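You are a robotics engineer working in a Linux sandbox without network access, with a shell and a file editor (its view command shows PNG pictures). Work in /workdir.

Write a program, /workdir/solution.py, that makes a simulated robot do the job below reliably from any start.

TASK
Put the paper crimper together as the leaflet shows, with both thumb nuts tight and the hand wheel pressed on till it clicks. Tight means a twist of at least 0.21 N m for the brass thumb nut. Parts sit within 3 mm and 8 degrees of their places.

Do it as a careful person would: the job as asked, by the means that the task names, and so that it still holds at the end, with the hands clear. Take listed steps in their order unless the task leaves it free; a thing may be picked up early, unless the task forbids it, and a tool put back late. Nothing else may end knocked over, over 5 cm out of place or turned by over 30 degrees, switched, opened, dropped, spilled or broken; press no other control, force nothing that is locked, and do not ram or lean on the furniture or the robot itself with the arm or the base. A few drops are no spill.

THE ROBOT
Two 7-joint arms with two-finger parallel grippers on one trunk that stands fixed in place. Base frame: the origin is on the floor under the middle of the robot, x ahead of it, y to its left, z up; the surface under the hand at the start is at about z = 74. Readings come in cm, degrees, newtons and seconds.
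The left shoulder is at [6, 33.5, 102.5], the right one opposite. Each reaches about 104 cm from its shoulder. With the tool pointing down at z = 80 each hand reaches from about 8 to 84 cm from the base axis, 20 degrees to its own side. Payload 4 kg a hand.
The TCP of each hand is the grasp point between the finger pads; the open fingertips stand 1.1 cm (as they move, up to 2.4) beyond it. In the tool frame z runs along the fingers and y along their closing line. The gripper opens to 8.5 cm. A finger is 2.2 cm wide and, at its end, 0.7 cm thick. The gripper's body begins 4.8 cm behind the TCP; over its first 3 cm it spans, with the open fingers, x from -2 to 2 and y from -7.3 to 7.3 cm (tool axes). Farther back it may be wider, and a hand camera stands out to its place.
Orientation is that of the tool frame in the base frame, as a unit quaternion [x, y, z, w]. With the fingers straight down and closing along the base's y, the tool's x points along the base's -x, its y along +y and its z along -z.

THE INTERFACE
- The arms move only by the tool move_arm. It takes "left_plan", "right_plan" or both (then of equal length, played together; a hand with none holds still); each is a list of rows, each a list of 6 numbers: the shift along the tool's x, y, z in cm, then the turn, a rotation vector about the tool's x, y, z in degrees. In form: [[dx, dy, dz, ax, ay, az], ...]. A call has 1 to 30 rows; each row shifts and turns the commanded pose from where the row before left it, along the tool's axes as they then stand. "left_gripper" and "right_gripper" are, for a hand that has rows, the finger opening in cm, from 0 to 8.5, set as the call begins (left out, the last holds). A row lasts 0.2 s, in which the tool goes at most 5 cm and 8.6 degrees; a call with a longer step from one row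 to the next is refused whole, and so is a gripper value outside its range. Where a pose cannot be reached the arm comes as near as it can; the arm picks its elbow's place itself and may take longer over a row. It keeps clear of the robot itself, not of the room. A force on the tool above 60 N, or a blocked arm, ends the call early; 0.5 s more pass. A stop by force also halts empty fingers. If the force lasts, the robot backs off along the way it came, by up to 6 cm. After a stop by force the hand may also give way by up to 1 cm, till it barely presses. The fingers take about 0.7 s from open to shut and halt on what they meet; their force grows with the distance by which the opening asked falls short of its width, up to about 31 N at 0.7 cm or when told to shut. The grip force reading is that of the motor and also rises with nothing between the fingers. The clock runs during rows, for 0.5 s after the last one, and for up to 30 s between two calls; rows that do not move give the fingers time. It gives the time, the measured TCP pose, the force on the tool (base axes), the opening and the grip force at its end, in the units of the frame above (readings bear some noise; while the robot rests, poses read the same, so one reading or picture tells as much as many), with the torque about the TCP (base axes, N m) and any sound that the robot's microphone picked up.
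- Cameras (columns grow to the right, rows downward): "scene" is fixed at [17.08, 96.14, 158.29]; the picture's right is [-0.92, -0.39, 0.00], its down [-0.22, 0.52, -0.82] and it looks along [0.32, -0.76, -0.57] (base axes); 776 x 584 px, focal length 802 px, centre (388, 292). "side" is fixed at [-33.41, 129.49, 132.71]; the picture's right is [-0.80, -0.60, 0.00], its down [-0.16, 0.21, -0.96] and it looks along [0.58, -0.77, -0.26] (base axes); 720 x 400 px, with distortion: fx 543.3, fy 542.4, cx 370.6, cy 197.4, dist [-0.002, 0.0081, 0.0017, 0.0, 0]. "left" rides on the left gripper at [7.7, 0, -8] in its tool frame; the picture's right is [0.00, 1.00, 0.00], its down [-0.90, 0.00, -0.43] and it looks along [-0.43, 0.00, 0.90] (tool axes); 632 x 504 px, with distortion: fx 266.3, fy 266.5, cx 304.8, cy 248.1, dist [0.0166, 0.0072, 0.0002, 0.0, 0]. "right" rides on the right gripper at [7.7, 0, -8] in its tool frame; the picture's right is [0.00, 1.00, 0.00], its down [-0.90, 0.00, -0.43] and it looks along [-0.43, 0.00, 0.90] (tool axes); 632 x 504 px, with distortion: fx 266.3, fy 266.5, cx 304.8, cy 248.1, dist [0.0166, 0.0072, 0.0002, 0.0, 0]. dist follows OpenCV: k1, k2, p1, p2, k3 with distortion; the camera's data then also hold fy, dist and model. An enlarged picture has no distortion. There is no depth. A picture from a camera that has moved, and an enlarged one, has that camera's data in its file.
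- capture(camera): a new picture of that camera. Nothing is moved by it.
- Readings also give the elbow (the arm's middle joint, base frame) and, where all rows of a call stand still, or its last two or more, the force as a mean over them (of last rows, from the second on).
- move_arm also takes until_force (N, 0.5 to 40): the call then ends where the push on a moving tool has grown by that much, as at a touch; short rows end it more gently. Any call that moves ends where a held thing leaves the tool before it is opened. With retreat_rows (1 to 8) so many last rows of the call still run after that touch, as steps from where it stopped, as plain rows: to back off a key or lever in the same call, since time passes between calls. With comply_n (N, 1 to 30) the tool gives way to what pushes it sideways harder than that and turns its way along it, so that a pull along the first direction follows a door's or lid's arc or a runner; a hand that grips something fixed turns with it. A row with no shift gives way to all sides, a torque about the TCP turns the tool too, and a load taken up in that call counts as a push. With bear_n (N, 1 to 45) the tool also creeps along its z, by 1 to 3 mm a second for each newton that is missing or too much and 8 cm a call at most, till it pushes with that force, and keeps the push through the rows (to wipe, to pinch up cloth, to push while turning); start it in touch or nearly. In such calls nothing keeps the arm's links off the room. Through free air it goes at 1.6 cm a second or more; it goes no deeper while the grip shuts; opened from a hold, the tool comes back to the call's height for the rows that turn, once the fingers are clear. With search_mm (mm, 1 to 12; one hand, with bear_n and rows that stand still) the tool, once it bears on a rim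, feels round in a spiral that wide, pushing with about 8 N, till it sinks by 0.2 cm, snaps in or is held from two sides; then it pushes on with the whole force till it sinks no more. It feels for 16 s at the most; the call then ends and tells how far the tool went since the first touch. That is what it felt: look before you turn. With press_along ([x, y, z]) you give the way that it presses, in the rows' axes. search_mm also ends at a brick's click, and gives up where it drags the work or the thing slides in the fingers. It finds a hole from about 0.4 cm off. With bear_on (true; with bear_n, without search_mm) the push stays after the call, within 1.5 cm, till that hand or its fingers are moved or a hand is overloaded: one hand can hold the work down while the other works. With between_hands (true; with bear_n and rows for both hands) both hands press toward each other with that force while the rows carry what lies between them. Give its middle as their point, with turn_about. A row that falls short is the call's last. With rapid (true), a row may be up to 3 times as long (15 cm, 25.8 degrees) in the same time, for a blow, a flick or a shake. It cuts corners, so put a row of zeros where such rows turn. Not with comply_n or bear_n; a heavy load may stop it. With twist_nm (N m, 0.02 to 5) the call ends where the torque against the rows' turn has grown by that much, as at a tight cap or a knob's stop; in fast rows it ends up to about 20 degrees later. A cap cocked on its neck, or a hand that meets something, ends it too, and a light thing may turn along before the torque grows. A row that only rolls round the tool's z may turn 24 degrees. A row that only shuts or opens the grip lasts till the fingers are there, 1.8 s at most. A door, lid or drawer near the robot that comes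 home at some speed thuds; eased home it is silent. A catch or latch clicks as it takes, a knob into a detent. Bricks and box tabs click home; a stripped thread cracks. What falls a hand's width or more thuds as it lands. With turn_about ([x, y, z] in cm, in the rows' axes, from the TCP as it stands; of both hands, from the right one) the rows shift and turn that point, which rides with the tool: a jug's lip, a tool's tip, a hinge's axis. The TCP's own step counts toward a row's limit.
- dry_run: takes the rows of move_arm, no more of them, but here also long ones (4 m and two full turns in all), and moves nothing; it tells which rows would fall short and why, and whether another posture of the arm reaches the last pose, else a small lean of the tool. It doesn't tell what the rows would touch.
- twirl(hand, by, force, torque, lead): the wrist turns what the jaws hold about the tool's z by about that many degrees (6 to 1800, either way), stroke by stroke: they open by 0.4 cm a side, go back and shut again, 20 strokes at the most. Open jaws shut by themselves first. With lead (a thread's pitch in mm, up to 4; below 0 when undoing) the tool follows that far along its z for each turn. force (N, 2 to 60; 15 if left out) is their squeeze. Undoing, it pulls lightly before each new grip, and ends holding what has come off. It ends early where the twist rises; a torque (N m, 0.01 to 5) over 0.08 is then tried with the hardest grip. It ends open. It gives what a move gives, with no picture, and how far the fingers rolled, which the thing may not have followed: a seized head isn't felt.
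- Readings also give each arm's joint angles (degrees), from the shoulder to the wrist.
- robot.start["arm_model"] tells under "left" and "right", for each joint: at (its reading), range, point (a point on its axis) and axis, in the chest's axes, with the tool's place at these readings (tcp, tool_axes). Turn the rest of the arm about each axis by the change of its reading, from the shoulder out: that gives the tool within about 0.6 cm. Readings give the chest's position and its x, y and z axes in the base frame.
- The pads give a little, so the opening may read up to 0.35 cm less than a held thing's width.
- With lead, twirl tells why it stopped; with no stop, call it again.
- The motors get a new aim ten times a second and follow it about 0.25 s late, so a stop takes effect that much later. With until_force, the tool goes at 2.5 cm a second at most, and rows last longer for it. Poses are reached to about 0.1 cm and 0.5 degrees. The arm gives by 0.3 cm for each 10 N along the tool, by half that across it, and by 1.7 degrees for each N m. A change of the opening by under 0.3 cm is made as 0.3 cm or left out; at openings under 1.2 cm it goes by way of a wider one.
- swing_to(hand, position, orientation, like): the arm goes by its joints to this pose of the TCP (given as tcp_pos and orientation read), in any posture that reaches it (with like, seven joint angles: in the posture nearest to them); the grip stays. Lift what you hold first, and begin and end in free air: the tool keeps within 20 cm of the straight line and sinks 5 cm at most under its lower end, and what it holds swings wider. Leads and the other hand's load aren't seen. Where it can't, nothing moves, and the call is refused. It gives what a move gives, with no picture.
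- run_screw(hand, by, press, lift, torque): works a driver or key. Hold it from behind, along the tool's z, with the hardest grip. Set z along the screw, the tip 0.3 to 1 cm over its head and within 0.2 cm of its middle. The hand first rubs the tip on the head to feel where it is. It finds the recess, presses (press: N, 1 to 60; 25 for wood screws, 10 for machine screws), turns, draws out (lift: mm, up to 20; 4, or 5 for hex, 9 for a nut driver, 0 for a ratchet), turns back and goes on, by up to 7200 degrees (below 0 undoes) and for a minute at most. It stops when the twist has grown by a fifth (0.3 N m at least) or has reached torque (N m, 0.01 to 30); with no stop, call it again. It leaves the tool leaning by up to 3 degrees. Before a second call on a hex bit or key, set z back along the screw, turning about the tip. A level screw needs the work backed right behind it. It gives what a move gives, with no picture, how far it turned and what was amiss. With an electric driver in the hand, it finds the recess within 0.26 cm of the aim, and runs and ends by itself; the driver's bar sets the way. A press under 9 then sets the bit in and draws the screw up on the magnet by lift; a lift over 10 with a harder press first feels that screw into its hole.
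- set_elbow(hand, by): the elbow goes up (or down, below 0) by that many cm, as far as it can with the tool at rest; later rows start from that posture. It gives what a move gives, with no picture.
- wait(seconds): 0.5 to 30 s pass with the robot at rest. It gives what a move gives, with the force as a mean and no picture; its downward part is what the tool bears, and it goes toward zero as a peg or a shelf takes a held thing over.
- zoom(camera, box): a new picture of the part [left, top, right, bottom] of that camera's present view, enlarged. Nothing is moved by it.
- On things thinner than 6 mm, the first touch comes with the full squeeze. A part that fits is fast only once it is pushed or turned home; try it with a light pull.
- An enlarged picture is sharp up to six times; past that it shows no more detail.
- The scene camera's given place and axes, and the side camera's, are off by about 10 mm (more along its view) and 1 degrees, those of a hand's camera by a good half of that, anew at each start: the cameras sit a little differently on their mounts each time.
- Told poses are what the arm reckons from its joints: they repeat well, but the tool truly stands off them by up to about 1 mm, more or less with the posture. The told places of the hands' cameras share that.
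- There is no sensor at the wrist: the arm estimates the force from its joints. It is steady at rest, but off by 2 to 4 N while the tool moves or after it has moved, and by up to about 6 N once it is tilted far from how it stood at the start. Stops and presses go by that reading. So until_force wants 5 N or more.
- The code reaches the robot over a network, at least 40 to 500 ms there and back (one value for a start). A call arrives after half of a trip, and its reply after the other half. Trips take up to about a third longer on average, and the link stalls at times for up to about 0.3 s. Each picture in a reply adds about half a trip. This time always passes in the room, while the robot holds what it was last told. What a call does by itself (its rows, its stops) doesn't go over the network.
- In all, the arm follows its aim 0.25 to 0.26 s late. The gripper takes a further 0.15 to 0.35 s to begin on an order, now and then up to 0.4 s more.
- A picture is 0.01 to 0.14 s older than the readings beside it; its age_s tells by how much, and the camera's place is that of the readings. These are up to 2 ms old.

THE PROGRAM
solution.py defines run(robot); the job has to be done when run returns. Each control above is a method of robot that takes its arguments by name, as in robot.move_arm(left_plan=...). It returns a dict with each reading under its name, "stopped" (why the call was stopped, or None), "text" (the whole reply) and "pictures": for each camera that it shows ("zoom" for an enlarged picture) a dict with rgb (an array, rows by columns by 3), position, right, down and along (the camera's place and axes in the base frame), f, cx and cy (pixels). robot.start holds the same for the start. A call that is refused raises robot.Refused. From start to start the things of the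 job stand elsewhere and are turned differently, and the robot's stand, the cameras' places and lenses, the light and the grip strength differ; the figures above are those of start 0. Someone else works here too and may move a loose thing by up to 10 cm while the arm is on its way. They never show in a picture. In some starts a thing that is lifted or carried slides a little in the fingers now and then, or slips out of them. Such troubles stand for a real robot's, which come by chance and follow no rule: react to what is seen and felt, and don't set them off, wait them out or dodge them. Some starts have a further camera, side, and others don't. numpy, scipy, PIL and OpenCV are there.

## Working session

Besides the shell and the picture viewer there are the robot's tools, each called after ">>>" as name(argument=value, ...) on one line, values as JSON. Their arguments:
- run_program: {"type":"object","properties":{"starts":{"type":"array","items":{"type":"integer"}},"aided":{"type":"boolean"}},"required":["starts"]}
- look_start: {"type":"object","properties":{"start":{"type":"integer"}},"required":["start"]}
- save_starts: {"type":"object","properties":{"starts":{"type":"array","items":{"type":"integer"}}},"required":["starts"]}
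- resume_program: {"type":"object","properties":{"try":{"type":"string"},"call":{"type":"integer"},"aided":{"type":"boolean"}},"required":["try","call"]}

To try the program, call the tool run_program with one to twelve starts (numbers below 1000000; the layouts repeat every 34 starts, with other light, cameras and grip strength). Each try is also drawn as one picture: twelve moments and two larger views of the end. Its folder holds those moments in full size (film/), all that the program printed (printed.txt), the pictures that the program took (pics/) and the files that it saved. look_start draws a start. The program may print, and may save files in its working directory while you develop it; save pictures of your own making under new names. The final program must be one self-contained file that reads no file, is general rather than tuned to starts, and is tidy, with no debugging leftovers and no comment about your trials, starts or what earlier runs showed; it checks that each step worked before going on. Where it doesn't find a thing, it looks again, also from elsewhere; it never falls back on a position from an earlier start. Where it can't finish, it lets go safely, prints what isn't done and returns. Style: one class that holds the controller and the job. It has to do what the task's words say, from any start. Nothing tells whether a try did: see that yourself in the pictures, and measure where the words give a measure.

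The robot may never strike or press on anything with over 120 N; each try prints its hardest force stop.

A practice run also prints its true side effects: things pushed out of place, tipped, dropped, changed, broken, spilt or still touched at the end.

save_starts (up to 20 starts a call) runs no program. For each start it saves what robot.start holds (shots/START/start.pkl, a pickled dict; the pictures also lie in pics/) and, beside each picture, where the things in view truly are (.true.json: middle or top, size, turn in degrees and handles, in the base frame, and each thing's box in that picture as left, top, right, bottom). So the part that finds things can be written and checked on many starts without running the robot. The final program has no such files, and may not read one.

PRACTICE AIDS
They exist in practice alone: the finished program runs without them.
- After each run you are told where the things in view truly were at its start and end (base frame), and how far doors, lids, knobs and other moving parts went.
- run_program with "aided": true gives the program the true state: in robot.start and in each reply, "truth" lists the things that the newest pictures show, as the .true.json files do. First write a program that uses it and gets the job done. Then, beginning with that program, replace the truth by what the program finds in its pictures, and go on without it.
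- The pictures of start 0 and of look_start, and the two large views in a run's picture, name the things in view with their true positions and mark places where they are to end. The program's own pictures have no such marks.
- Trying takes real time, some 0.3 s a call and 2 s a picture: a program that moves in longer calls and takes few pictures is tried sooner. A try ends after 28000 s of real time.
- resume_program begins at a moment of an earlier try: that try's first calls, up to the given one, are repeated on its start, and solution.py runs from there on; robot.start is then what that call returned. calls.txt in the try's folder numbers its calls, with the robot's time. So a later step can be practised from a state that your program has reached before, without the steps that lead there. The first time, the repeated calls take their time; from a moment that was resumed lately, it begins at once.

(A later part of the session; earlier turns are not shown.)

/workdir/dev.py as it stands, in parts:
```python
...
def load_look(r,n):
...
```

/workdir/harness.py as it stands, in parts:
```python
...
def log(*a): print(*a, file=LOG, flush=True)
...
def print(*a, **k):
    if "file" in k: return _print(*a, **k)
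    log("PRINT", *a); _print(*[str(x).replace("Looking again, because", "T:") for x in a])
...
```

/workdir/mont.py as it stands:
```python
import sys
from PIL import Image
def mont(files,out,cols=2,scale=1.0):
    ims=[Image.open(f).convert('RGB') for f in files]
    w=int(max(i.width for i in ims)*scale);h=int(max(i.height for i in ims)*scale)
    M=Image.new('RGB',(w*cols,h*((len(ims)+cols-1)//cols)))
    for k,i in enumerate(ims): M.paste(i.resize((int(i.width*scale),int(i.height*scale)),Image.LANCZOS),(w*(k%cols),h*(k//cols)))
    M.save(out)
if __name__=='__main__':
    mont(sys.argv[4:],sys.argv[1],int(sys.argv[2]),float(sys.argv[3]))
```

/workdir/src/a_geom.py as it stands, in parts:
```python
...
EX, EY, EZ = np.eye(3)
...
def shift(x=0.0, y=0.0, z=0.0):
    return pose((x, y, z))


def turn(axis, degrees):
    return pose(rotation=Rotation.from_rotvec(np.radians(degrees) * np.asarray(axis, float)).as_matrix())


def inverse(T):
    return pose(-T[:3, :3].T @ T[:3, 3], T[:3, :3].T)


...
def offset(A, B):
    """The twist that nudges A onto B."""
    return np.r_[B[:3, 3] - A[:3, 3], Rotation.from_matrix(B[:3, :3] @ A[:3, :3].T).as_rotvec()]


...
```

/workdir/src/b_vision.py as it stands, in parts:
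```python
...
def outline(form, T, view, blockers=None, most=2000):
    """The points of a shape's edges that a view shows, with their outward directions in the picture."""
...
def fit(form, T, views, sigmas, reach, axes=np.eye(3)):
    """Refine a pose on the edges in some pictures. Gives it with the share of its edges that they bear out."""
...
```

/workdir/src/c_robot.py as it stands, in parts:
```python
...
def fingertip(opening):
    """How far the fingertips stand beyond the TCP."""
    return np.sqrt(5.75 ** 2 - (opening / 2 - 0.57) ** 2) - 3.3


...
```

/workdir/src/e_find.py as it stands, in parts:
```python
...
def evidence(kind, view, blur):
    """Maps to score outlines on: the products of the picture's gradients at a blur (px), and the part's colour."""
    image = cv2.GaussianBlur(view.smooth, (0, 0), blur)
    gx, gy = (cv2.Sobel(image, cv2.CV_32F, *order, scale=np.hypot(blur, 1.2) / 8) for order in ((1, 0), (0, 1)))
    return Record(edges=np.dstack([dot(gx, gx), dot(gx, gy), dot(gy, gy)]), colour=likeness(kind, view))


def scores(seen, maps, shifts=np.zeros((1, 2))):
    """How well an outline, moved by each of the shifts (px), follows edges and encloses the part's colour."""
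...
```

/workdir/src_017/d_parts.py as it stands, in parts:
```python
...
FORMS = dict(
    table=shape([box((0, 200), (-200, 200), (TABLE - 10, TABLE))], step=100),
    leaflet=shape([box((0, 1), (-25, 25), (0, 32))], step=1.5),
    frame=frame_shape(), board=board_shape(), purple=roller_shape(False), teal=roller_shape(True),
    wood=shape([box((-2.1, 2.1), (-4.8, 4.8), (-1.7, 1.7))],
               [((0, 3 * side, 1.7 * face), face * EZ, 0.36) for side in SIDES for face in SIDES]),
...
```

```bash
cd /workdir && cat t13.py t19.py t17.py; du -sh runs; df -h /workdir | tail -1
```

```text
from dev import *
import time
def truth_parts(s):
    th={}
    for f in glob.glob(f'shots/{s}/pics/*.true.json'):
        for o in json.load(open(f))['things']: th[(o['name'],tuple(o['centre']))]=o
    F=shift(*(np.array([o for o in th.values() if 'frame' in o['name']][0]['centre'])-[0,0,5.5])); parts=[]
    for o in th.values():
        n=o['name']; c=np.array(o['centre'])
        for k in HOLDERS:
            if k in n: parts.append(Record(kind=k,T=F@HOLDERS[k],seat=None))
        for k in('wood','bearing','nut'):
            if k in n:
                R=turn(EZ,o['yaw']-90)
                if o['tilt']==90: R=R@ON_SIDE
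                elif o['tilt']:
                    l=c[:2]-F[:2,3]-[4.5,0]; ax=np.argmax(np.abs(l)-[14,36]); R=turn(np.cross(EZ,np.eye(3)[ax]*np.sign(l[ax])),o['tilt'])@R
                T=pose(c)@R; lo=apply(T,FORMS[k].corners)[:,2].min(); T[2,3]+=(74 if lo<74.45 else 74.9)-lo
                parts.append(Record(kind=k,T=T,seat=None))
    return F,parts
def desc(m):
    G=m.part.T@m.symmetry@m.grasp; P=m.goal.T@m.grasp; f=lambda T:'%.0f/%.0f/%.0f l%.0f'%(*posture(m.hand,T),np.degrees(np.arccos(min(1,-T[2,2]))))
    return f"{m.goal.seat.name if m.goal.seat else 'TABLE '+m.part.kind:26s} {m.hand[0]} c{m.cost:.1f} w{m.width} pick {f(G)} put {f(P)} tcp {np.round(m.grasp[:3,3],1)} cam {np.round(P[:2,0],1)}"
if __name__=='__main__':
  t=time.time(); print({k:len(grasps(k).costs) for k in PINCHES},time.time()-t)
  for s in map(int,sys.argv[1:]):
    c=Crimper(Record(start={h+k:v for h in SHOULDER for k,v in (('_tcp_pos',[0,0,0]),('_orientation',[0,1,0,0]))})); c.frame,c.parts=truth_parts(s); c.board=c.frame; print('==',s,c.frame[:2,3])
    for seats in STEPS:
        for _ in range(7):
            vac=c.vacant(seats)
            if not vac: break
            t=time.time(); m=c.choose(vac)
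            if m is None: print('NONE',vac[0].name,round(time.time()-t,1)); break
            print(desc(m),round(time.time()-t,1),'s')
            T=m.goal.T
            if m.goal.seat: c.filled.append(m.goal.seat); c.forget(m.part)
            else:
                T=nudged(T,np.r_[0,0,0,np.cross(upright_axis(T),EZ)]); T[2,3]+=74-apply(T,FORMS[m.part.kind].corners)[:,2].min()
            m.part.T=T; c.parked={OTHER[m.hand]}
from t18 import *
ims=[]
for d,n,kind in [('runs/018_start36',343,'bridge'),('runs/018_start43',421,'bridge')]:
    job,views=views3(d,n); known=job.world(near=job.frame[:3,3]).bodies
    T,s=locate_freely(kind,views,job.frame,known); print(ypr(inverse(job.frame)@T),s)
    ims+=[draw(v,[(FORMS[kind],T,v.blockers)]) for v in views]+[np.dstack([likeness(kind,v)*255]*3).astype(np.uint8) for v in views]
sheet(ims,'v/a.png',3,0.6)
from dev import *
import re
def both(job,view,part):
    form=FORMS['nut']; ground=job.world(part,part.T[:3,3]); lev=floor_under(ground.bodies,part.T[:3,3])
    maps=evidence('nut',view,max(0.5,0.025*view.f/np.linalg.norm(view.camera[:3,3]-part.T[:3,3]))); out=[]
    for rest in (LYING,turn(EX,180)):
        res=[]
        for yaw in (0,10,20):
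            T,a=settle('nut',pose(part.T[:3,3])@turn(EZ,yaw)@rest,lev,view,ground); res.append((merit('nut',T,a,view,maps),a,T))
        out.append(max(res,key=lambda x:x[0])[:2])
    return out
for d in sorted(glob.glob('runs/017_start*')+glob.glob('runs/012*')):
    for m in re.finditer(r'#(\d+) look_again nut True \[(.*?)\]',open(d+'/log.txt').read()):
        v=[float(x) for x in m[2].split()]
        if abs(v[3])+abs(v[4])>5: continue
        job,hand,view=load_look(d,int(m[1])); (u,ua),(f,fa)=both(job,view,job.args[2])
        s=f'{d[5:]} {m[1]} near {u:.2f} {f-u:+.2f}'
        # the survey before it
        ov=[int(os.path.basename(x)[3:7]) for x in glob.glob(d+'/ov_*_survey.jpg')]; P=job.args[2]
        for n in sorted([n for n in ov if n<int(m[1])])[-2:]:
            j2,h2,v2=load_look(d,n); px=project(v2,P.T[:3,3])
            if (px>20).all() and (px<PICTURE.size-20).all():
                j2.parts=[p for p in j2.parts if gap(p.T,P.T)[0]>1]; j2.block(v2); (u,ua),(f,fa)=both(j2,v2,Record(T=P.T))
                if u>0.7: s+=f' | far {u:.2f} {f-u:+.2f}'
        print(s,flush=True)
1.9G	runs
/dev/vda        252G  3.4G   78G   5% /
```

```bash
cd /workdir && for a in "017_start11 164" "017_start4 254" "017_start9 151" "018_start43 135"; do set -- $a; echo "=== $1"; sed -n "$(( $2 - 26 )),$(( $2 + 1 ))p" runs/$1/log.txt | cut -c1-230; done
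```

```text
=== 017_start11
#126 inspect upper left bearing block short 1.16 sure 0.71 frame [-0.06  0.06 -0.   -0.04 -0.03  0.17]
  #127 t311.8  lplan=13 p[35.88, 44.09, 101.88] F[-0.1, -0.7, -2.3] M[0.08, -0.1, -0.07] w8.47 g0.0  
  #128 t315.7  rplan=16 rgripper=8.5 p[50.35, 5.44, 93.74] F[-0.6, 0.8, 1.5] M[-0.15, -0.16, -0.24] w8.51 g0.1  
#130 inspect upper right bearing block short 0.38 sure 0.34 frame [ 0.06 -0.03  0.07  0.1   0.01 -0.06]
  #131 t321.9  rplan=16 p[36.04, -43.94, 102.14] F[-1.6, 1.1, 1.7] M[-0.16, -0.42, -0.26] w8.51 g0.1  
  #132 t324.6  lplan=10 lgripper=8.5 p[54.91, 15.87, 98.82] F[0.5, 0.0, 1.7] M[0.01, 0.22, -0.09] w8.47 g0.1  
survey ('left', array([0.04, 7.35]), 0, 32) {'wheel': 1, 'bearing': 1, 'nut': 2}
  #134 t331.6  lplan=10 p[35.97, 44.06, 101.93] F[1.9, -1.4, 0.6] M[0.23, 0.28, -0.04] w8.47 g0.0  
  #135 t335.6  rplan=16 rgripper=8.5 p[55.27, 11.79, 98.48] F[-0.7, -0.3, 1.3] M[0.09, -0.07, -0.21] w8.51 g0.1  
survey ('right', array([0.04, 7.35]), 1, 32) {'wheel': 1, 'bearing': 1, 'nut': 2}
  #137 t343.1  rplan=10 rgripper=8.5 p[61.01, -13.38, 108.52] F[-0.8, 0.2, 1.0] M[-0.02, -0.13, -0.19] w8.51 g0.1  
survey ('right', (5, -22), 0) {'bearing': 1}
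  #139 t352.0  rplan=12 p[36.03, -44.09, 102.06] F[-0.2, -0.3, 0.8] M[0.1, -0.12, -0.12] w8.51 g0.1  
  #140 t355.5  lplan=10 lgripper=8.5 p[60.89, 30.66, 108.84] F[0.0, -0.8, -0.4] M[0.05, -0.04, -0.12] w8.47 g0.1  
survey ('left', (5, 22), 0) {}
  found [('bearing', [-0.1, 7.5, 9.2, -0.0, -0.0, 0.2], True), ('bearing', [-11.1, 36.7, 0.1, 0.3, 0.1, -21.1], False)]
#141 CHOOSE upper left bearing block left c0.6 w2.2 pick 58/107/59 l0 put 57/107/58 l0 tcp [-0.    1.56  2.18] cam [-0.  1.] 0.8s
  #142 t362.5  lplan=17 lgripper=3.1 p[59.38, 17.62, 90.75] F[1.8, -0.8, 1.0] M[0.21, 0.18, -0.06] w3.08 g0.0  
#143 look_again bearing True [59.45 16.09 84.06 -0.65  0.2   0.7 ] moved [ 0.12  0.04 -0.02 -0.6   0.23  0.36]
  #144 t365.4  lplan=1 p[59.44, 17.67, 89.2] F[0.1, -1.4, -1.3] M[0.25, -0.05, 0.01] w3.08 g0.0  
  #145 t367.5  lplan=5 until_force=10 p[59.49, 17.68, 86.14] F[-1.7, 0.2, 2.2] M[-0.09, -0.21, -0.01] w3.08 g0.1  
  #146 t369.2  lplan=3 lgripper=0.0 p[59.47, 17.68, 86.19] F[-1.4, 0.2, 2.2] M[-0.05, -0.13, -0.03] w2.2 g27.2  
  #147 t370.9  lplan=4 p[59.5, 17.72, 89.02] F[-1.4, -0.7, -0.9] M[0.05, -0.24, -0.08] w2.2 g26.8  
  #148 t372.5  lplan=4 p[59.43, 17.5, 87.98] F[0.5, -0.4, 1.3] M[0.07, 0.08, 0.01] w2.2 g27.2  
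#149 held bearing score 0.86 moved [ -0.04  -0.04  -0.05  -0.02 -18.28   0.02]
#149 line_up frame [ 0.05 -0.11  0.01  0.17  0.27  0.12] home [  59.54   16.7    85.48 -179.71  -18.44   90.22] off [ -0.11   0.8    2.5  -18.51  -0.64   0.18]
PRINT Looking again, because the upper left bearing block won't go in
  #150 t380.3  lplan=30 p[41.34, 7.65, 86.26] F[0.8, -1.5, 0.2] M[0.11, 0.06, -0.11] w2.2 g26.8  
=== 017_start4
  #206 t453.6  lplan=4 p[61.26, 23.52, 80.95] F[1.5, 0.3, -1.9] M[0.06, 0.06, -0.24] w3.64 g30.0  
  #207 t457.9  lplan=18 p[68.96, -3.98, 88.32] F[1.9, -1.1, -0.9] M[0.29, 0.13, -0.04] w3.64 g29.9  
#208 held bearing score 0.85 moved [ 0.1   0.11 -0.08  0.15  0.31 -0.19]
#208 line_up frame [-0.11 -0.07  0.05 -0.08  0.04  0.2 ] home [ 68.84  -3.85  85.29 179.82 -14.67   0.  ] off [ 0.12 -0.13  3.03 -0.28 -0.51 -0.02]
  #209 t459.3  lplan=1 p[68.79, -3.86, 87.75] F[1.0, -1.0, -1.5] M[0.12, 0.1, 0.03] w3.64 g29.6  
  #210 t462.2  lplan=12 until_force=10 p[68.79, -3.87, 85.2] F[0.3, -0.4, 1.4] M[0.0, 0.13, -0.07] w3.64 g29.9  
#211 held bearing score 0.84 moved [ -0.46  -0.02   0.44   0.06 -11.5   -0.17]
#211 line_up frame [-0.09 -0.09  0.07 -0.08 -0.02  0.21] home [ 68.63  -3.89  85.71 179.81 -26.23  -0.12] off [ 0.16  0.02 -0.51  0.08 11.52  0.16]
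  #212 t464.0  lplan=3 p[68.79, -3.83, 88.58] F[0.8, 1.4, -1.4] M[-0.3, -0.07, -0.04] w3.64 g30.2  
#213 held bearing score 0.81 moved [-0.14 -0.05  0.06  0.24 -6.19 -0.36]
#213 line_up frame [-0.05 -0.06  0.06 -0.07 -0.06  0.21] home [ 68.45  -3.9   85.71 179.76 -32.46  -0.51] off [ 0.34  0.07  2.87  0.33 17.76  0.49]
  #214 t465.8  lplan=3 p[68.44, -3.86, 88.11] F[1.4, 0.2, -1.0] M[-0.04, 0.17, 0.09] w3.64 g29.4  
  #215 t468.4  lplan=12 until_force=10 p[68.42, -4.0, 86.83] F[0.8, 0.0, -0.8] M[0.02, 0.32, 0.17] w3.64 g29.4 stopped in row 10 (left hand): FORCE 
  #216 t469.9  lplan=6 until_force=10 p[68.5, -3.89, 86.85] F[0.3, -0.2, -0.9] M[0.06, 0.11, 0.07] w3.64 g29.8 stopped in row 5 (left hand): FORCE 
  #217 t479.0  lplan=6 bear_n=10 press_along=[-0.53, 0.0, 0.85] search_mm=3 p[67.94, -3.89, 86.24] F[0.7, -1.0, -0.6] M[0.22, 0.06, 0.01] w3.64 g29.7 stopped in row 6 (left hand): it sank and bears again, or is held from two sides
#218 held bearing score 0.80 moved [ 0.63  0.04 -0.5  -0.14 17.88  0.2 ]
#218 line_up frame [-0.13 -0.08  0.06 -0.07 -0.05  0.32] home [ 68.8   -3.89  85.28 179.85 -14.56  -0.25] off [ -0.86  -0.     0.96   0.01 -18.54   0.07]
  #219 t480.5  lplan=2 p[67.88, -3.84, 87.95] F[0.9, -0.4, -4.0] M[0.04, -0.1, -0.02] w3.64 g30.1  
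#220 held bearing score 0.82 moved [ 0.08 -0.   -0.01  0.    0.15  0.09]
#220 line_up frame [-0.09 -0.1   0.08 -0.08 -0.11  0.33] home [ 68.76  -3.91  85.27 179.81 -14.47  -0.15] off [ -0.88   0.07   2.68   0.18 -18.53  -0.01]
  #221 t482.5  lplan=3 p[68.83, -3.89, 87.79] F[0.6, 0.5, -2.3] M[0.04, 0.24, -0.07] w3.64 g29.7  
  #222 t483.3  lplan=1 p[68.81, -3.9, 87.8] F[0.6, 0.4, -2.4] M[0.06, 0.24, -0.07] w3.64 g29.3  
  #223 t486.2  lplan=12 until_force=10 p[68.78, -3.91, 85.21] F[2.1, 0.0, 1.3] M[0.09, 0.21, 0.16] w3.64 g29.2  
#224 held bearing score 0.87 moved [ -0.48   0.06   0.34   0.08 -11.2   -0.19]
#224 line_up frame [-0.09 -0.1   0.08 -0.07 -0.    0.23] home [ 68.62  -3.84  85.6  179.8  -25.57  -0.42] off [ 0.16 -0.07 -0.39  0.06 10.98  0.21]
  #225 t488.0  lplan=2 p[68.67, -3.93, 88.32] F[0.5, -0.7, -1.9] M[-0.03, -0.1, -0.16] w3.64 g29.9  
PRINT Looking again, because the upper right bearing block won't go in
  #226 t493.4  lplan=23 p[51.78, 4.43, 80.44] F[2.0, -0.8, 0.3] M[0.16, 0.3, 0.08] w3.64 g29.8  
=== 017_start9
  #116 t289.4  lplan=1 p[68.36, -3.93, 88.32] F[0.5, -1.7, 0.1] M[0.17, 0.18, 0.1] w3.64 g35.0  
  #117 t292.2  lplan=18 until_force=10 p[68.34, -3.88, 86.95] F[1.0, -0.7, 1.8] M[0.23, 0.39, 0.27] w3.64 g34.9 stopped in row 10 (left hand): FORCE 
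  #118 t293.8  lplan=12 until_force=10 p[68.34, -3.93, 86.98] F[-0.6, -2.1, 1.0] M[0.33, 0.09, 0.31] w3.64 g34.2 stopped in row 4 (left hand): FORCE 
  #119 t311.2  lplan=6 bear_n=10 press_along=[-0.52, -0.0, 0.85] search_mm=2 p[68.36, -3.76, 86.97] F[-3.0, 1.1, 7.1] M[0.16, 0.02, 0.23] w3.64 g34.9  {'the left tool went since the first touch': [0.0, 0.18, -0.02]}
#120 held bearing score 0.77 moved [ 0.62  0.11 -0.41 -0.27 16.33  0.2 ]
#120 line_up frame [-0.15  0.04 -0.   -0.01 -0.03  0.23] home [  68.66   -3.78   82.2  -179.85  -15.51    0.32] off [ -0.3    0.02   4.77   0.07 -16.28  -0.7 ]
  #121 t313.3  lplan=2 p[68.38, -3.78, 87.46] F[0.6, -1.9, -0.1] M[0.12, 0.09, 0.06] w3.64 g34.5  
#122 held bearing score 0.80 moved [ 0.02 -0.02  0.01 -0.06  0.01  0.04]
#122 line_up frame [-0.14  0.06 -0.02 -0.01 -0.05  0.24] home [  68.64   -3.78   82.19 -179.81  -15.52    0.36] off [ -0.26   0.     5.27  -0.08 -15.69  -0.78]
  #123 t315.8  lplan=2 p[68.62, -3.76, 87.73] F[-0.3, -2.2, 0.1] M[0.22, -0.13, 0.07] w3.64 g34.8  
  #124 t316.9  lplan=1 p[68.63, -3.74, 87.79] F[0.4, -1.3, 0.5] M[0.13, 0.08, 0.17] w3.64 g35.2  
  #125 t318.0  lplan=1 p[68.64, -3.87, 87.77] F[0.2, -1.1, 0.3] M[0.18, 0.06, 0.14] w3.64 g35.2  
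  #126 t322.4  lplan=18 until_force=10 p[68.66, -3.78, 82.22] F[0.9, -0.4, 2.9] M[0.04, 0.16, 0.22] w3.64 g34.6  
#127 held bearing score 0.87 moved [ -0.62  -0.02   0.44   0.   -13.76  -0.01]
#127 line_up frame [-0.1   0.03  0.11  0.   -0.03  0.11] home [  68.45   -3.84   82.79 -179.77  -29.26    0.17] off [ 0.21  0.06 -0.57 -0.38 13.63  0.3 ]
  #128 t325.0  lplan=4 p[68.64, -3.74, 88.75] F[0.5, -0.6, -0.2] M[0.09, 0.16, 0.05] w3.64 g34.9  
#129 held bearing score 0.83 moved [-0.04 -0.07  0.    0.2  -3.66 -0.28]
#129 line_up frame [-0.09  0.    0.07 -0.04 -0.05  0.04] home [  68.3    -3.92   82.72 -179.83  -32.94   -0.22] off [ 0.34  0.18  6.03 -0.28 17.42  0.7 ]
  #130 t327.4  lplan=3 p[68.37, -3.9, 88.19] F[-0.1, -0.8, 0.1] M[0.25, 0.09, 0.15] w3.64 g34.6  
  #131 t328.6  lplan=1 p[68.33, -4.0, 88.29] F[0.3, -1.2, 0.2] M[0.2, 0.21, 0.28] w3.64 g34.4  
  #132 t331.3  lplan=18 until_force=10 p[68.27, -3.96, 86.91] F[0.8, 0.0, 1.1] M[0.07, 0.29, 0.18] w3.64 g34.3 stopped in row 10 (left hand): FORCE 
  #133 t333.0  lplan=12 until_force=10 p[68.36, -3.84, 86.95] F[-0.1, -1.3, 0.9] M[0.17, 0.07, 0.11] w3.64 g34.5 stopped in row 4 (left hand): FORCE 
  #134 t341.1  lplan=6 bear_n=10 press_along=[-0.54, 0.0, 0.84] search_mm=4 p[67.78, -3.81, 86.34] F[0.9, -1.5, 1.1] M[0.18, 0.05, 0.33] w3.64 g34.8 stopped in row 6 (left hand): it sank and bears again, or is held from two sides;
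#135 held bearing score 0.82 moved [ 0.63  0.12 -0.45 -0.23 17.43  0.19]
#135 line_up frame [-0.15  0.04 -0.03  0.03 -0.06  0.21] home [  68.65   -3.79   82.17 -179.65  -15.51    0.2 ] off [ -0.87  -0.02   4.17  -0.22 -17.95   0.01]
  #136 t343.2  lplan=2 p[67.78, -3.79, 88.05] F[0.5, 0.0, -0.2] M[0.08, -0.03, -0.03] w3.64 g35.1  
PRINT Looking again, because the lower right bearing block won't go in
  #137 t349.0  lplan=24 p[51.45, 4.09, 80.39] F[0.1, -1.0, 0.8] M[0.15, 0.0, 0.14] w3.64 g35.0  
=== 018_start43
  #104 t312.6  lplan=30 p[68.82, -3.97, 88.21] F[2.2, -1.0, 0.1] M[0.24, 0.18, 0.09] w3.64 g30.1  
#105 held bearing score 0.83 moved [ 0.14  0.07  0.06  0.08  0.1  -0.13]
#105 line_up frame [-0.04 -0.05  0.1  -0.07 -0.06  0.04] home [ 68.73  -3.91  82.37 179.87 -14.97  -0.13] off [ 0.09 -0.06  5.84  0.17  0.02 -0.18]
  #106 t314.8  lplan=1 p[68.73, -3.93, 87.87] F[1.8, -0.8, 0.8] M[0.18, 0.14, 0.15] w3.64 g29.4  
  #107 t319.4  lplan=18 until_force=10 p[68.66, -3.95, 82.24] F[-0.2, -1.7, -0.2] M[0.29, -0.1, 0.18] w3.64 g29.6  
#108 held bearing score 0.88 moved [ -0.69   0.01   0.55   0.01 -13.16  -0.01]
#108 line_up frame [-0.1  -0.06  0.09 -0.04 -0.02  0.11] home [ 68.5   -3.91  82.92 179.89 -28.09  -0.06] off [ 0.16 -0.04 -0.68  0.19 13.16 -0.23]
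  #109 t322.0  lplan=4 p[68.62, -3.93, 88.9] F[2.4, -1.8, -0.7] M[0.42, 0.34, 0.03] w3.64 g30.1  
#110 held bearing score 0.84 moved [ 0.02  0.01 -0.18  0.2  -5.79 -0.28]
#110 line_up frame [-0.06 -0.05  0.06 -0.09 -0.12 -0.06] home [ 68.3   -3.88  82.63 179.79 -33.98  -0.5 ] off [ 0.32 -0.05  6.27  0.38 19.04  0.26]
  #111 t324.8  lplan=3 p[68.25, -3.87, 88.23] F[2.9, -0.9, -1.3] M[0.18, 0.12, 0.07] w3.64 g29.1  
  #112 t327.6  lplan=18 until_force=10 p[68.26, -3.94, 86.9] F[1.2, -1.3, -0.9] M[0.15, 0.03, 0.23] w3.64 g30.0 stopped in row 10 (left hand): FORCE 
  #113 t329.3  lplan=12 until_force=10 p[68.26, -3.88, 86.9] F[0.5, -1.4, 0.2] M[0.22, 0.02, 0.26] w3.64 g29.8 stopped in row 4 (left hand): FORCE 
  #114 t346.8  lplan=6 bear_n=10 press_along=[-0.56, -0.0, 0.83] search_mm=3 p[67.95, -3.49, 86.83] F[-7.1, -4.3, 9.0] M[0.19, 0.13, -0.05] w3.64 g29.4  {'the left tool went since the first touch': [-0.35, 0.39, -0.06]}
#115 held bearing score 0.82 moved [ 0.63 -0.03 -0.34 -0.13 19.12  0.13]
#115 line_up frame [-0.26 -0.12 -0.02 -0.02 -0.08 -0.61] home [ 68.47  -3.98  82.28 179.96 -14.82  -1.  ] off [ -0.52   0.49   4.55  -0.84 -20.09   1.03]
  #116 t349.2  lplan=2 p[68.11, -3.47, 87.31] F[-0.5, -6.2, -4.7] M[0.0, -0.11, -0.25] w3.64 g29.7  
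#117 held bearing score 0.85 moved [ 0.01  0.01 -0.05 -0.03  0.01 -0.01]
#117 line_up frame [-0.27 -0.12 -0.01 -0.06 -0.14 -0.56] home [ 68.46  -3.98  82.25 179.96 -14.87  -0.95] off [ -0.35   0.51   5.06  -0.65 -19.57   0.54]
  #118 t351.8  lplan=3 p[68.68, -3.42, 88.0] F[-0.1, -1.0, -1.3] M[0.08, 0.09, -0.03] w3.64 g29.3  
  #119 t352.8  lplan=1 p[68.56, -3.87, 87.79] F[0.9, -0.3, -0.2] M[0.07, 0.05, 0.0] w3.64 g30.0  
  #120 t353.9  lplan=1 p[68.53, -3.92, 87.78] F[2.0, 1.2, -1.0] M[-0.2, 0.12, 0.0] w3.64 g30.2  
  #121 t358.4  lplan=18 until_force=10 p[68.45, -3.95, 82.22] F[1.0, -1.3, 0.0] M[0.33, 0.14, 0.14] w3.64 g29.4  
#122 held bearing score 0.86 moved [ -0.63  -0.     0.59   0.04 -13.38  -0.1 ]
#122 line_up frame [-0.19 -0.12  0.1  -0.02 -0.06 -0.72] home [  68.27   -3.98   82.94 -180.    -28.17   -1.24] off [ 0.18  0.03 -0.72  0.17 13.58  0.17]
  #123 t361.1  lplan=4 p[68.33, -3.92, 88.84] F[0.1, -0.8, -0.9] M[0.11, -0.09, 0.1] w3.64 g30.1  
PRINT Looking again, because the lower right bearing block won't go in
  #124 t367.0  lplan=24 p[51.65, 4.49, 80.83] F[-0.5, 0.3, -0.1] M[0.02, -0.14, 0.12] w3.64 g30.1  
```

```bash
cd /workdir && cat > t21.py <<'E'
import re,glob,numpy as np,sys
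for d in sorted(sum([glob.glob(f'runs/{r}*') for r in sys.argv[1:]],[])):
    L=open(d+'/log.txt').read().split('\n'); first=True; w=None
    for l in L:
        m=re.match(r'#\d+ CHOOSE (.*?) (left|right) c.*? w([\d.]+)',l)
        if m: k=0; w=m[3]; name=m[1]
        m=re.match(r'#(\d+) held (\w+) score ([\d.]+) moved \[(.*?)\]',l)
        if m:
            v=np.array(m[4].split(),float); k+=1
            if np.abs(v[:3]).max()>0.33 or np.abs(v[3:]).max()>3: print(d[5:],m[1],name[:22],'w',w,'k',k,m[3],v)
E
python3 t21.py 012 017 018; grep -c " held " runs/01[278]*/log.txt | awk -F: '{s+=$2} END {print s}'
```

```text
012_start0 46 rear wooden block w 4.2 k 1 0.88 [-0.09 -0.03  0.44  0.03  0.21  0.24]
012_start0 125 teal roller w 3.0 k 1 0.75 [-0.06 -0.02  0.44  0.    0.2   0.13]
012_start1 48 front wooden block w 4.2 k 2 0.82 [-0.02  0.06  0.52 -0.11  0.2   0.11]
012_start1 82 purple roller w 3.0 k 1 0.62 [ 0.43  0.21  0.45  0.13  1.49 -0.53]
012_start1 87 purple roller w 3.0 k 2 0.66 [-0.59 -0.03 -0.01  0.23 -5.81 -0.9 ]
012_start1 89 purple roller w 3.0 k 3 0.71 [ 0.17 -0.17 -0.4  -0.28  4.88  1.08]
012_start2 115 teal roller w 3.0 k 1 0.76 [-0.17 -0.17  0.4   0.   -0.39 -0.14]
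012_start2 120 teal roller w 3.0 k 2 0.79 [ 0.22  0.14 -0.47  0.01  3.02  0.29]
012_start3 196 TABLE wood w 3.4 k 1 0.45 [ -0.36  -0.09   1.02   0.1  -25.29  -0.48]
017_start10 189 teal roller w 3.0 k 2 0.81 [ 0.22  0.05  0.4  -0.02 -7.02  0.54]
017_start10 191 teal roller w 3.0 k 3 0.80 [-0.22 -0.01 -0.35  0.    6.84 -0.55]
017_start10 194 teal roller w 3.0 k 4 0.81 [ 0.22  0.01  0.36 -0.02 -6.96  0.58]
017_start10 196 teal roller w 3.0 k 5 0.82 [-0.25 -0.02 -0.38  0.    7.03 -0.55]
017_start11 149 upper left bearing blo w 2.2 k 1 0.86 [ -0.04  -0.04  -0.05  -0.02 -18.28   0.02]
017_start11 360 hand wheel w 4.4 k 3 0.85 [-0.27 -0.08  0.09  0.    5.24  0.01]
017_start13 35 front wooden block w 4.2 k 1 0.45 [ 0.13 -0.04  0.98  0.04 13.65  0.2 ]
017_start14 155 lower right bearing bl w 3.7 k 2 0.36 [  0.41  -0.02  -0.85   0.1  -14.25  -0.19]
017_start14 157 lower right bearing bl w 3.7 k 3 0.57 [-9.200e-01 -1.000e-02 -1.200e-01  4.000e-02  2.881e+01 -1.400e-01]
017_start15 454 hand wheel w 4.4 k 3 0.77 [-0.09  0.04 -0.03  0.   -4.72  0.01]
017_start4 123 lower right bearing bl w 3.7 k 2 0.84 [ -0.56   0.06   0.5    0.03 -15.15  -0.1 ]
017_start4 130 lower right bearing bl w 3.7 k 4 0.86 [ 0.64  0.03 -0.52 -0.14 18.96  0.1 ]
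017_start4 211 upper right bearing bl w 3.7 k 2 0.84 [ -0.46  -0.02   0.44   0.06 -11.5   -0.17]
017_start4 213 upper right bearing bl w 3.7 k 3 0.81 [-0.14 -0.05  0.06  0.24 -6.19 -0.36]
017_start4 218 upper right bearing bl w 3.7 k 4 0.80 [ 0.63  0.04 -0.5  -0.14 17.88  0.2 ]
017_start4 224 upper right bearing bl w 3.7 k 6 0.87 [ -0.48   0.06   0.34   0.08 -11.2   -0.19]
017_start4 227 upper right bearing bl w 3.7 k 7 0.86 [ 0.36 -0.16 -0.36 -0.06 11.25  0.18]
017_start5 61 TABLE wood w 4.2 k 1 0.71 [ -1.8   -0.05   0.84  -0.18 -14.08  -0.14]
017_start5 284 bridge w 4.8 k 1 0.90 [ 0.17  0.03  0.52  0.09  0.24 -0.09]
017_start5 354 right thumb nut w 2.7 k 1 0.77 [-0.12  0.1   0.35 -0.01  3.37  0.01]
017_start5 357 right thumb nut w 2.7 k 2 0.82 [-0.01  0.    0.14 -0.02  4.27  0.01]
017_start6 181 lower right bearing bl w 3.7 k 2 0.86 [-6.000e-01  1.000e-02  5.800e-01  2.000e-02 -1.102e+01 -1.000e-02]
017_start6 183 lower right bearing bl w 3.7 k 3 0.81 [ 6.200e-01  2.000e-02 -6.300e-01  2.000e-02  1.192e+01 -1.000e-02]
017_start6 186 lower right bearing bl w 3.7 k 4 0.85 [-0.52 -0.02  0.56  0.   -8.94  0.  ]
017_start6 188 lower right bearing bl w 3.7 k 5 0.84 [ 0.5   0.04 -0.54  0.03  8.56  0.05]
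017_start6 367 hand wheel w 4.4 k 3 0.82 [ 0.05 -0.02  0.01 -0.    6.04 -0.01]
017_start7 276 hand wheel w 4.4 k 3 0.88 [-0.54 -0.02  0.39 -0.    0.1   0.01]
017_start8 36 rear wooden block w 4.2 k 1 0.44 [-3.100e-01  1.000e-02  1.500e-01  5.000e-02 -2.517e+01  0.000e+00]
017_start9 114 lower right bearing bl w 3.7 k 1 0.82 [ -0.68  -0.06   0.35   0.15 -16.82  -0.28]
017_start9 120 lower right bearing bl w 3.7 k 2 0.77 [ 0.62  0.11 -0.41 -0.27 16.33  0.2 ]
017_start9 127 lower right bearing bl w 3.7 k 4 0.87 [-6.200e-01 -2.000e-02  4.400e-01  0.000e+00 -1.376e+01 -1.000e-02]
017_start9 129 lower right bearing bl w 3.7 k 5 0.83 [-0.04 -0.07  0.    0.2  -3.66 -0.28]
017_start9 135 lower right bearing bl w 3.7 k 6 0.82 [ 0.63  0.12 -0.45 -0.23 17.43  0.19]
017_start9 250 TABLE bearing w 3.7 k 1 0.92 [-0.22 -0.14  0.3  -0.29 -6.09  0.31]
018_start34 161 upper left bearing blo w 2.2 k 1 0.88 [-0.05  0.05  0.18  0.19 11.43  0.21]
018_start34 366 hand wheel w 4.4 k 3 0.73 [-0.55 -0.04  0.35  0.   -4.39  0.04]
018_start34 368 hand wheel w 4.4 k 4 0.75 [-0.3   0.02  0.18 -0.01 -5.24  0.07]
018_start35 149 lower right bearing bl w 3.7 k 1 0.90 [-0.13 -0.05  0.05  0.19 -6.81 -0.29]
018_start36 309 upper right bearing bl w 2.2 k 2 0.73 [-0.01 -0.01 -0.12  0.02 -4.16  0.08]
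018_start38 67 front wooden block w 4.2 k 1 0.87 [-0.02 -0.02  0.55  0.01 -0.52 -0.02]
018_start38 110 TABLE wood w 3.4 k 1 0.85 [ 0.05 -0.11  0.51  0.02 -0.4  -0.08]
018_start39 51 front wooden block w 4.2 k 1 0.41 [ 0.14 -0.08  0.91 -0.29 13.97 -0.51]
018_start40 33 front wooden block w 4.2 k 1 0.42 [ 0.14 -0.05  0.98 -0.2  13.03 -0.53]
018_start40 387 TABLE nut w 2.7 k 1 0.82 [-0.22  0.03  0.28  0.   -4.82 -0.03]
018_start41 39 front wooden block w 4.2 k 1 0.43 [ 0.25 -0.04  1.    0.32 14.05  0.45]
018_start41 238 purple roller w 3.0 k 1 0.82 [ 0.1  -0.11 -0.98 -0.09 -6.41  0.56]
018_start41 345 lower right bearing bl w 2.2 k 2 0.79 [ 0.09  0.04 -0.13  0.02  4.22 -0.06]
018_start42 46 rear wooden block w 4.2 k 1 0.44 [ 0.41 -0.1   0.71 -0.16 -1.96  0.33]
018_start42 105 rear wooden block w 4.2 k 1 0.35 [ 0.56 -0.16  0.73 -0.11 -6.69 -0.05]
018_start42 140 rear wooden block w 4.2 k 1 0.85 [ 0.05  0.16  0.46  0.38 -0.75 -0.33]
018_start42 273 teal roller w 3.0 k 1 0.76 [-0.64  0.2   0.22 -0.    1.2  -0.03]
018_start43 108 lower right bearing bl w 3.7 k 2 0.88 [-6.900e-01  1.000e-02  5.500e-01  1.000e-02 -1.316e+01 -1.000e-02]
018_start43 110 lower right bearing bl w 3.7 k 3 0.84 [ 0.02  0.01 -0.18  0.2  -5.79 -0.28]
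018_start43 115 lower right bearing bl w 3.7 k 4 0.82 [ 0.63 -0.03 -0.34 -0.13 19.12  0.13]
018_start43 122 lower right bearing bl w 3.7 k 6 0.86 [ -0.63  -0.     0.59   0.04 -13.38  -0.1 ]
018_start43 125 lower right bearing bl w 3.7 k 7 0.86 [ 0.62 -0.13 -0.61 -0.04 13.63  0.26]
018_start43 338 upper right bearing bl w 3.7 k 2 0.90 [ -0.33  -0.02   0.28  -0.   -11.86  -0.03]
018_start43 340 upper right bearing bl w 3.7 k 3 0.86 [ 0.44  0.04 -0.34  0.02 11.01 -0.06]
018_start43 343 upper right bearing bl w 3.7 k 4 0.90 [ -0.48  -0.04   0.36  -0.   -10.58  -0.1 ]
018_start43 345 upper right bearing bl w 3.7 k 5 0.85 [ 0.41 -0.   -0.33  0.02 10.97  0.11]
018_start43 348 upper right bearing bl w 3.7 k 6 0.89 [ -0.44   0.02   0.38   0.05 -11.25  -0.1 ]
018_start43 351 upper right bearing bl w 3.7 k 7 0.86 [ 0.44 -0.15 -0.39 -0.1  11.14  0.23]
697
```

```bash
cd /workdir && python3 mont.py v/a.png 3 0.8 runs/018_start43/ov_0105_held.jpg runs/018_start43/ov_0108_held.jpg runs/018_start43/ov_0110_held.jpg runs/017_start11/ov_0143_again.jpg runs/017_start11/ov_0149_held.jpg runs/017_start4/ov_0211_held.jpg
```

```text
(no output)
```

View /workdir/v/a.png

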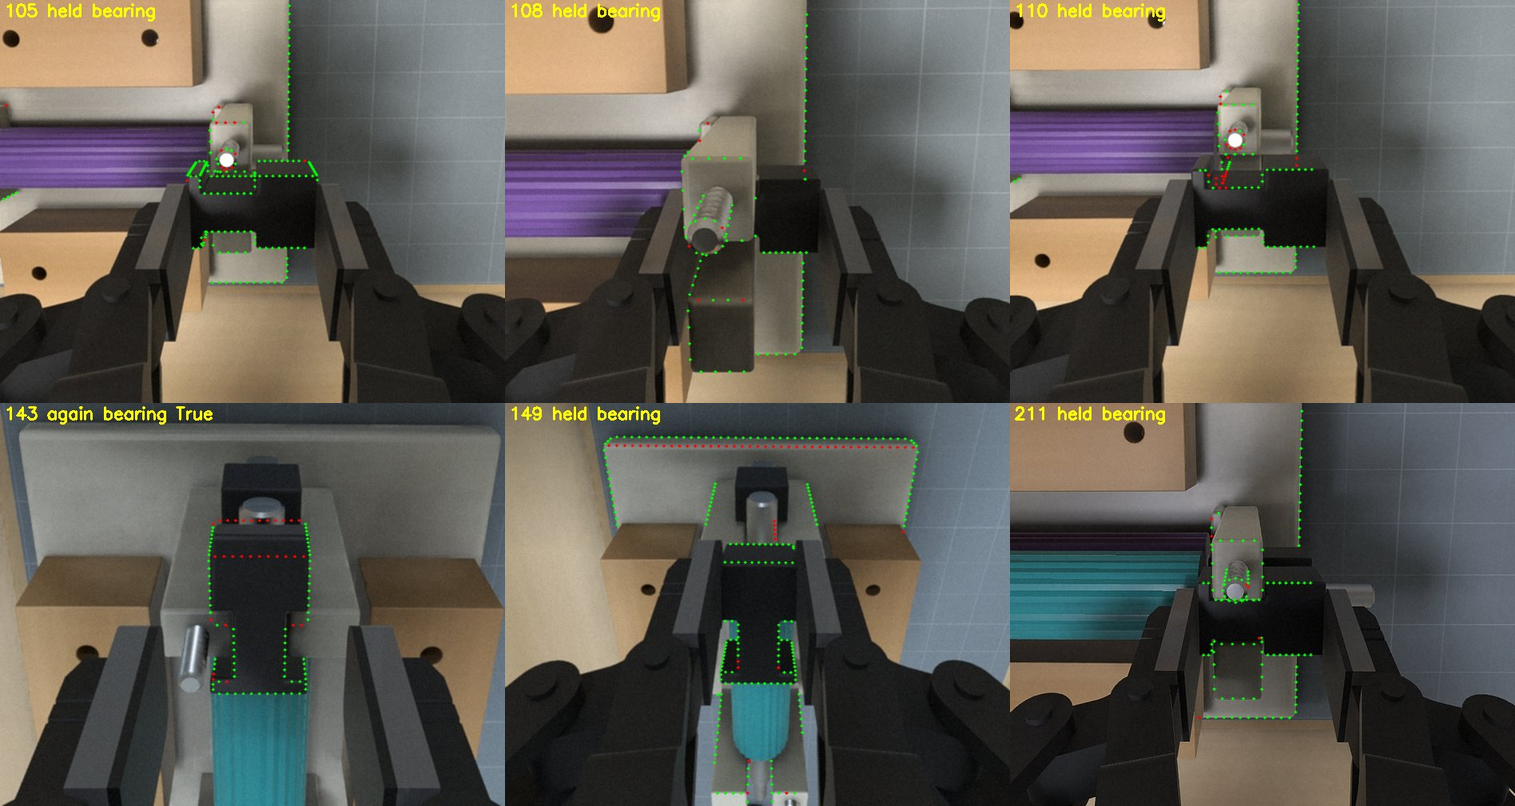

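```bash
cd /workdir && export OMP_NUM_THREADS=1 OPENBLAS_NUM_THREADS=1 && cat > t22.py <<'E'
from dev import *
import re
from multiprocessing import Pool
def hyps(job,view):
    held,tool=job.held,job.tool(job.held.hand); form,pads=FORMS[held.kind],shift(z=fingertip(held.width)-0.6); maps=evidence(held.kind,view,1.0)
    def attempt(slide,sigmas,reach):
        T,a=fit(form,tool@pads@slide@inverse(pads)@held.T,[view],sigmas,reach,tool[:3,:3]); seen=outline(form,T,view,view.blockers); e,c=scores(seen,maps)
        return dict(a=a,e=e[0],c=c[0],n=len(seen.points),rim=int(seen.rim.sum()),T=inverse(tool)@T,d=offset(held.T,inverse(tool)@T)*np.repeat([1,57.3],3))
    return [attempt(np.eye(4),(0.1,0.1,0.06,0.3,0.4,0.3),0.3)]+[attempt(shift(x,0,z)@turn(EY,an),(0.5,0.1,0.5,0.5,8,0.5),0.5) for x,z,an in product((0,-0.5,0.5),(0,0.5),(0,-10,10))]
def one(a):
    d,n,k,name,w=a; job,hand,view=load_look(d,n); return a,hyps(job,view)
if __name__=='__main__':
    jobs=[]
    for d in sorted(sum([glob.glob(f'runs/{r}*') for r in ('012','017','018')],[])):
        for l in open(d+'/log.txt'):
            m=re.match(r'#\d+ CHOOSE (.*?) (left|right) c.*? w([\d.]+)',l)
            if m: k=0; w=m[3]; name=m[1]
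            m=re.match(r'#(\d+) held (\w+) score',l)
            if m:
                k+=1
                if k<=2: jobs.append((d,int(m[1]),k,name,w))
    with Pool(2) as p: R=p.map(one,jobs,8)
    pickle.dump(R,open('/tmp/held.pkl','wb'))
E
time python3 t22.py; python3 - <<'E'
import pickle,numpy as np
np.set_printoptions(precision=2,suppress=True)
R=pickle.load(open('/tmp/held.pkl','rb')); print(len(R))
s=lambda h:0.4*h['a']+0.6*h['e']
for a,H in R:
    far=[h for h in H[1:] if np.abs(h['d'][:3]-H[0]['d'][:3]).max()>0.25 or abs(h['d'][4])>3]
    if not far: continue
    b=max(far,key=s)
    if s(b)-s(H[0])>0.02: print(a[0][5:],a[1],'k',a[2],a[3][:16],a[4],f"s0 {s(H[0]):.2f} ds {s(b)-s(H[0]):+.2f} dc {b['c']-H[0]['c']:+.2f} n {H[0]['n']}>{b['n']}",b['d'][[0,2,4]])
E
```

```text
577
012_start0 125 k 1 teal roller 3.0 s0 0.64 ds +0.15 dc +0.06 n 117>117 [-0.06  0.44  0.2 ]
012_start0 232 k 1 TABLE nut 2.7 s0 0.71 ds +0.23 dc +0.01 n 76>77 [0.22 0.25 3.06]
012_start1 48 k 2 front wooden blo 4.2 s0 0.58 ds +0.27 dc +0.15 n 103>104 [-0.02  0.52  0.2 ]
012_start1 82 k 1 purple roller 3.0 s0 0.50 ds +0.15 dc +0.04 n 95>91 [0.43 0.45 1.49]
012_start1 87 k 2 purple roller 3.0 s0 0.56 ds +0.13 dc +0.19 n 70>68 [-0.59 -0.01 -5.81]
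012_start1 125 k 2 lower right bear 2.2 s0 0.76 ds +0.05 dc +0.12 n 73>50 [-0.2   0.22 -3.17]
012_start1 198 k 2 upper left beari 3.7 s0 0.80 ds +0.06 dc -0.00 n 68>68 [ 0.17 -0.33 -0.84]
012_start1 330 k 2 hand wheel 4.4 s0 0.86 ds +0.02 dc -0.16 n 17>20 [ 0.33 -0.25 -1.34]
012_start2 115 k 1 teal roller 3.0 s0 0.50 ds +0.29 dc +0.03 n 120>120 [-0.17  0.4  -0.39]
012_start2 120 k 2 teal roller 3.0 s0 0.63 ds +0.19 dc +0.02 n 106>101 [ 0.22 -0.47  3.02]
012_start2 174 k 1 bridge 4.8 s0 0.84 ds +0.10 dc +0.02 n 114>113 [-0.2   0.11 -0.08]
012_start3 196 k 1 TABLE wood 3.4 s0 0.25 ds +0.23 dc +0.04 n 69>38 [ -0.36   1.02 -25.3 ]
017_start10 189 k 2 teal roller 3.0 s0 0.76 ds +0.08 dc +0.15 n 109>61 [ 0.22  0.4  -7.02]
017_start10 212 k 1 upper right bear 3.7 s0 0.86 ds +0.05 dc -0.07 n 80>45 [-0.33  0.09 -6.66]
017_start10 349 k 2 hand wheel 4.4 s0 0.68 ds +0.02 dc +0.03 n 30>31 [-0.49  0.38 -3.4 ]
017_start11 149 k 1 upper left beari 2.2 s0 0.59 ds +0.29 dc +0.14 n 77>85 [ -0.04  -0.05 -18.28]
017_start13 35 k 1 front wooden blo 4.2 s0 0.25 ds +0.23 dc +0.44 n 95>101 [ 0.13  0.98 13.65]
017_start14 155 k 2 lower right bear 3.7 s0 0.21 ds +0.18 dc -0.04 n 78>96 [  0.41  -0.85 -14.25]
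017_start15 445 k 2 hand wheel 4.4 s0 0.64 ds +0.08 dc +0.06 n 16>17 [-0.25  0.26  1.07]
017_start4 123 k 2 lower right bear 3.7 s0 0.84 ds +0.03 dc -0.16 n 49>14 [ -0.56   0.5  -15.15]
017_start4 211 k 2 upper right bear 3.7 s0 0.84 ds +0.03 dc -0.22 n 83>32 [ -0.46   0.44 -11.5 ]
017_start5 61 k 1 TABLE wood 4.2 s0 0.38 ds +0.36 dc +0.11 n 35>64 [ -1.8    0.84 -14.09]
017_start5 149 k 2 lower left beari 3.7 s0 0.82 ds +0.07 dc +0.03 n 61>60 [-0.07  0.1   3.23]
017_start5 284 k 1 bridge 4.8 s0 0.80 ds +0.06 dc -0.01 n 113>114 [ 0.44  0.46 -0.54]
017_start5 354 k 1 right thumb nut 2.7 s0 0.61 ds +0.19 dc +0.01 n 77>75 [-0.12  0.35  3.37]
017_start5 357 k 2 right thumb nut 2.7 s0 0.70 ds +0.15 dc +0.01 n 79>76 [-0.01  0.14  4.27]
017_start6 181 k 2 lower right bear 3.7 s0 0.85 ds +0.04 dc -0.11 n 46>23 [ -0.6    0.58 -11.02]
017_start6 356 k 2 hand wheel 4.4 s0 0.77 ds +0.03 dc +0.02 n 19>19 [-0.17  0.19 -3.65]
017_start7 264 k 2 hand wheel 4.4 s0 0.80 ds +0.03 dc -0.13 n 20>20 [ 0.32 -0.31 -2.23]
017_start8 36 k 1 rear wooden bloc 4.2 s0 0.23 ds +0.24 dc +0.25 n 104>65 [ -0.31   0.15 -25.17]
017_start9 114 k 1 lower right bear 3.7 s0 0.79 ds +0.05 dc -0.01 n 91>43 [ -0.68   0.35 -16.83]
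017_start9 120 k 2 lower right bear 3.7 s0 0.73 ds +0.07 dc +0.20 n 44>85 [ 0.62 -0.41 16.33]
017_start9 250 k 1 TABLE bearing 3.7 s0 0.91 ds +0.03 dc +0.05 n 48>46 [-0.22  0.3  -6.09]
018_start34 121 k 2 teal roller 3.0 s0 0.76 ds +0.03 dc -0.00 n 118>108 [ 0.22 -0.1  -0.46]
018_start34 161 k 1 upper left beari 2.2 s0 0.67 ds +0.24 dc +0.01 n 102>101 [-0.05  0.18 11.43]
018_start35 102 k 2 lower left beari 3.7 s0 0.78 ds +0.07 dc -0.39 n 32>20 [ -0.52   0.47 -13.38]
018_start35 149 k 1 lower right bear 3.7 s0 0.78 ds +0.15 dc +0.09 n 73>44 [-0.13  0.05 -6.81]
018_start36 304 k 1 upper right bear 2.2 s0 0.53 ds +0.31 dc +0.17 n 81>70 [-0.03  0.03  1.29]
018_start36 309 k 2 upper right bear 2.2 s0 0.71 ds +0.05 dc +0.02 n 73>73 [-0.01 -0.12 -4.16]
018_start37 505 k 1 TABLE nut 2.7 s0 0.80 ds +0.02 dc -0.01 n 83>81 [-0.01  0.27  4.61]
018_start38 67 k 1 front wooden blo 4.2 s0 0.45 ds +0.45 dc +0.23 n 109>104 [-0.02  0.55 -0.52]
018_start38 110 k 1 TABLE wood 3.4 s0 0.71 ds +0.16 dc +0.14 n 53>54 [ 0.05  0.51 -0.4 ]
018_start38 169 k 1 lower right bear 3.7 s0 0.82 ds +0.03 dc -0.07 n 91>45 [ -0.7    0.5  -17.46]
018_start39 51 k 1 front wooden blo 4.2 s0 0.24 ds +0.20 dc +0.42 n 104>102 [ 0.14  0.91 13.97]
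018_start40 33 k 1 front wooden blo 4.2 s0 0.24 ds +0.22 dc +0.28 n 104>103 [ 0.14  0.98 13.03]
018_start40 204 k 1 upper left beari 2.2 s0 0.81 ds +0.09 dc +0.02 n 104>106 [ 0.24 -0.03 -3.11]
018_start40 387 k 1 TABLE nut 2.7 s0 0.67 ds +0.18 dc -0.03 n 83>96 [-0.22  0.28 -4.82]
018_start41 39 k 1 front wooden blo 4.2 s0 0.21 ds +0.25 dc +0.28 n 105>102 [ 0.25  1.   14.05]
018_start41 238 k 1 purple roller 3.0 s0 0.59 ds +0.25 dc +0.14 n 100>83 [ 0.1  -0.98 -6.41]
018_start41 345 k 2 lower right bear 2.2 s0 0.78 ds +0.04 dc +0.05 n 45>61 [ 0.09 -0.13  4.22]
018_start42 46 k 1 rear wooden bloc 4.2 s0 0.20 ds +0.27 dc -0.02 n 104>109 [ 0.41  0.71 -1.96]
018_start42 105 k 1 rear wooden bloc 4.2 s0 0.22 ds +0.16 dc +0.09 n 102>108 [ 0.56  0.73 -6.69]
018_start42 140 k 1 rear wooden bloc 4.2 s0 0.51 ds +0.38 dc +0.17 n 103>109 [ 0.05  0.46 -0.75]
018_start42 273 k 1 teal roller 3.0 s0 0.63 ds +0.16 dc +0.05 n 115>117 [-0.64  0.22  1.2 ]
018_start43 108 k 2 lower right bear 3.7 s0 0.80 ds +0.11 dc -0.05 n 46>11 [ -0.69   0.55 -13.16]
018_start43 338 k 2 upper right bear 3.7 s0 0.85 ds +0.08 dc -0.04 n 71>23 [ -0.33   0.28 -11.86]
real	2m17.175s
user	4m18.823s
sys	0m7.411s
```

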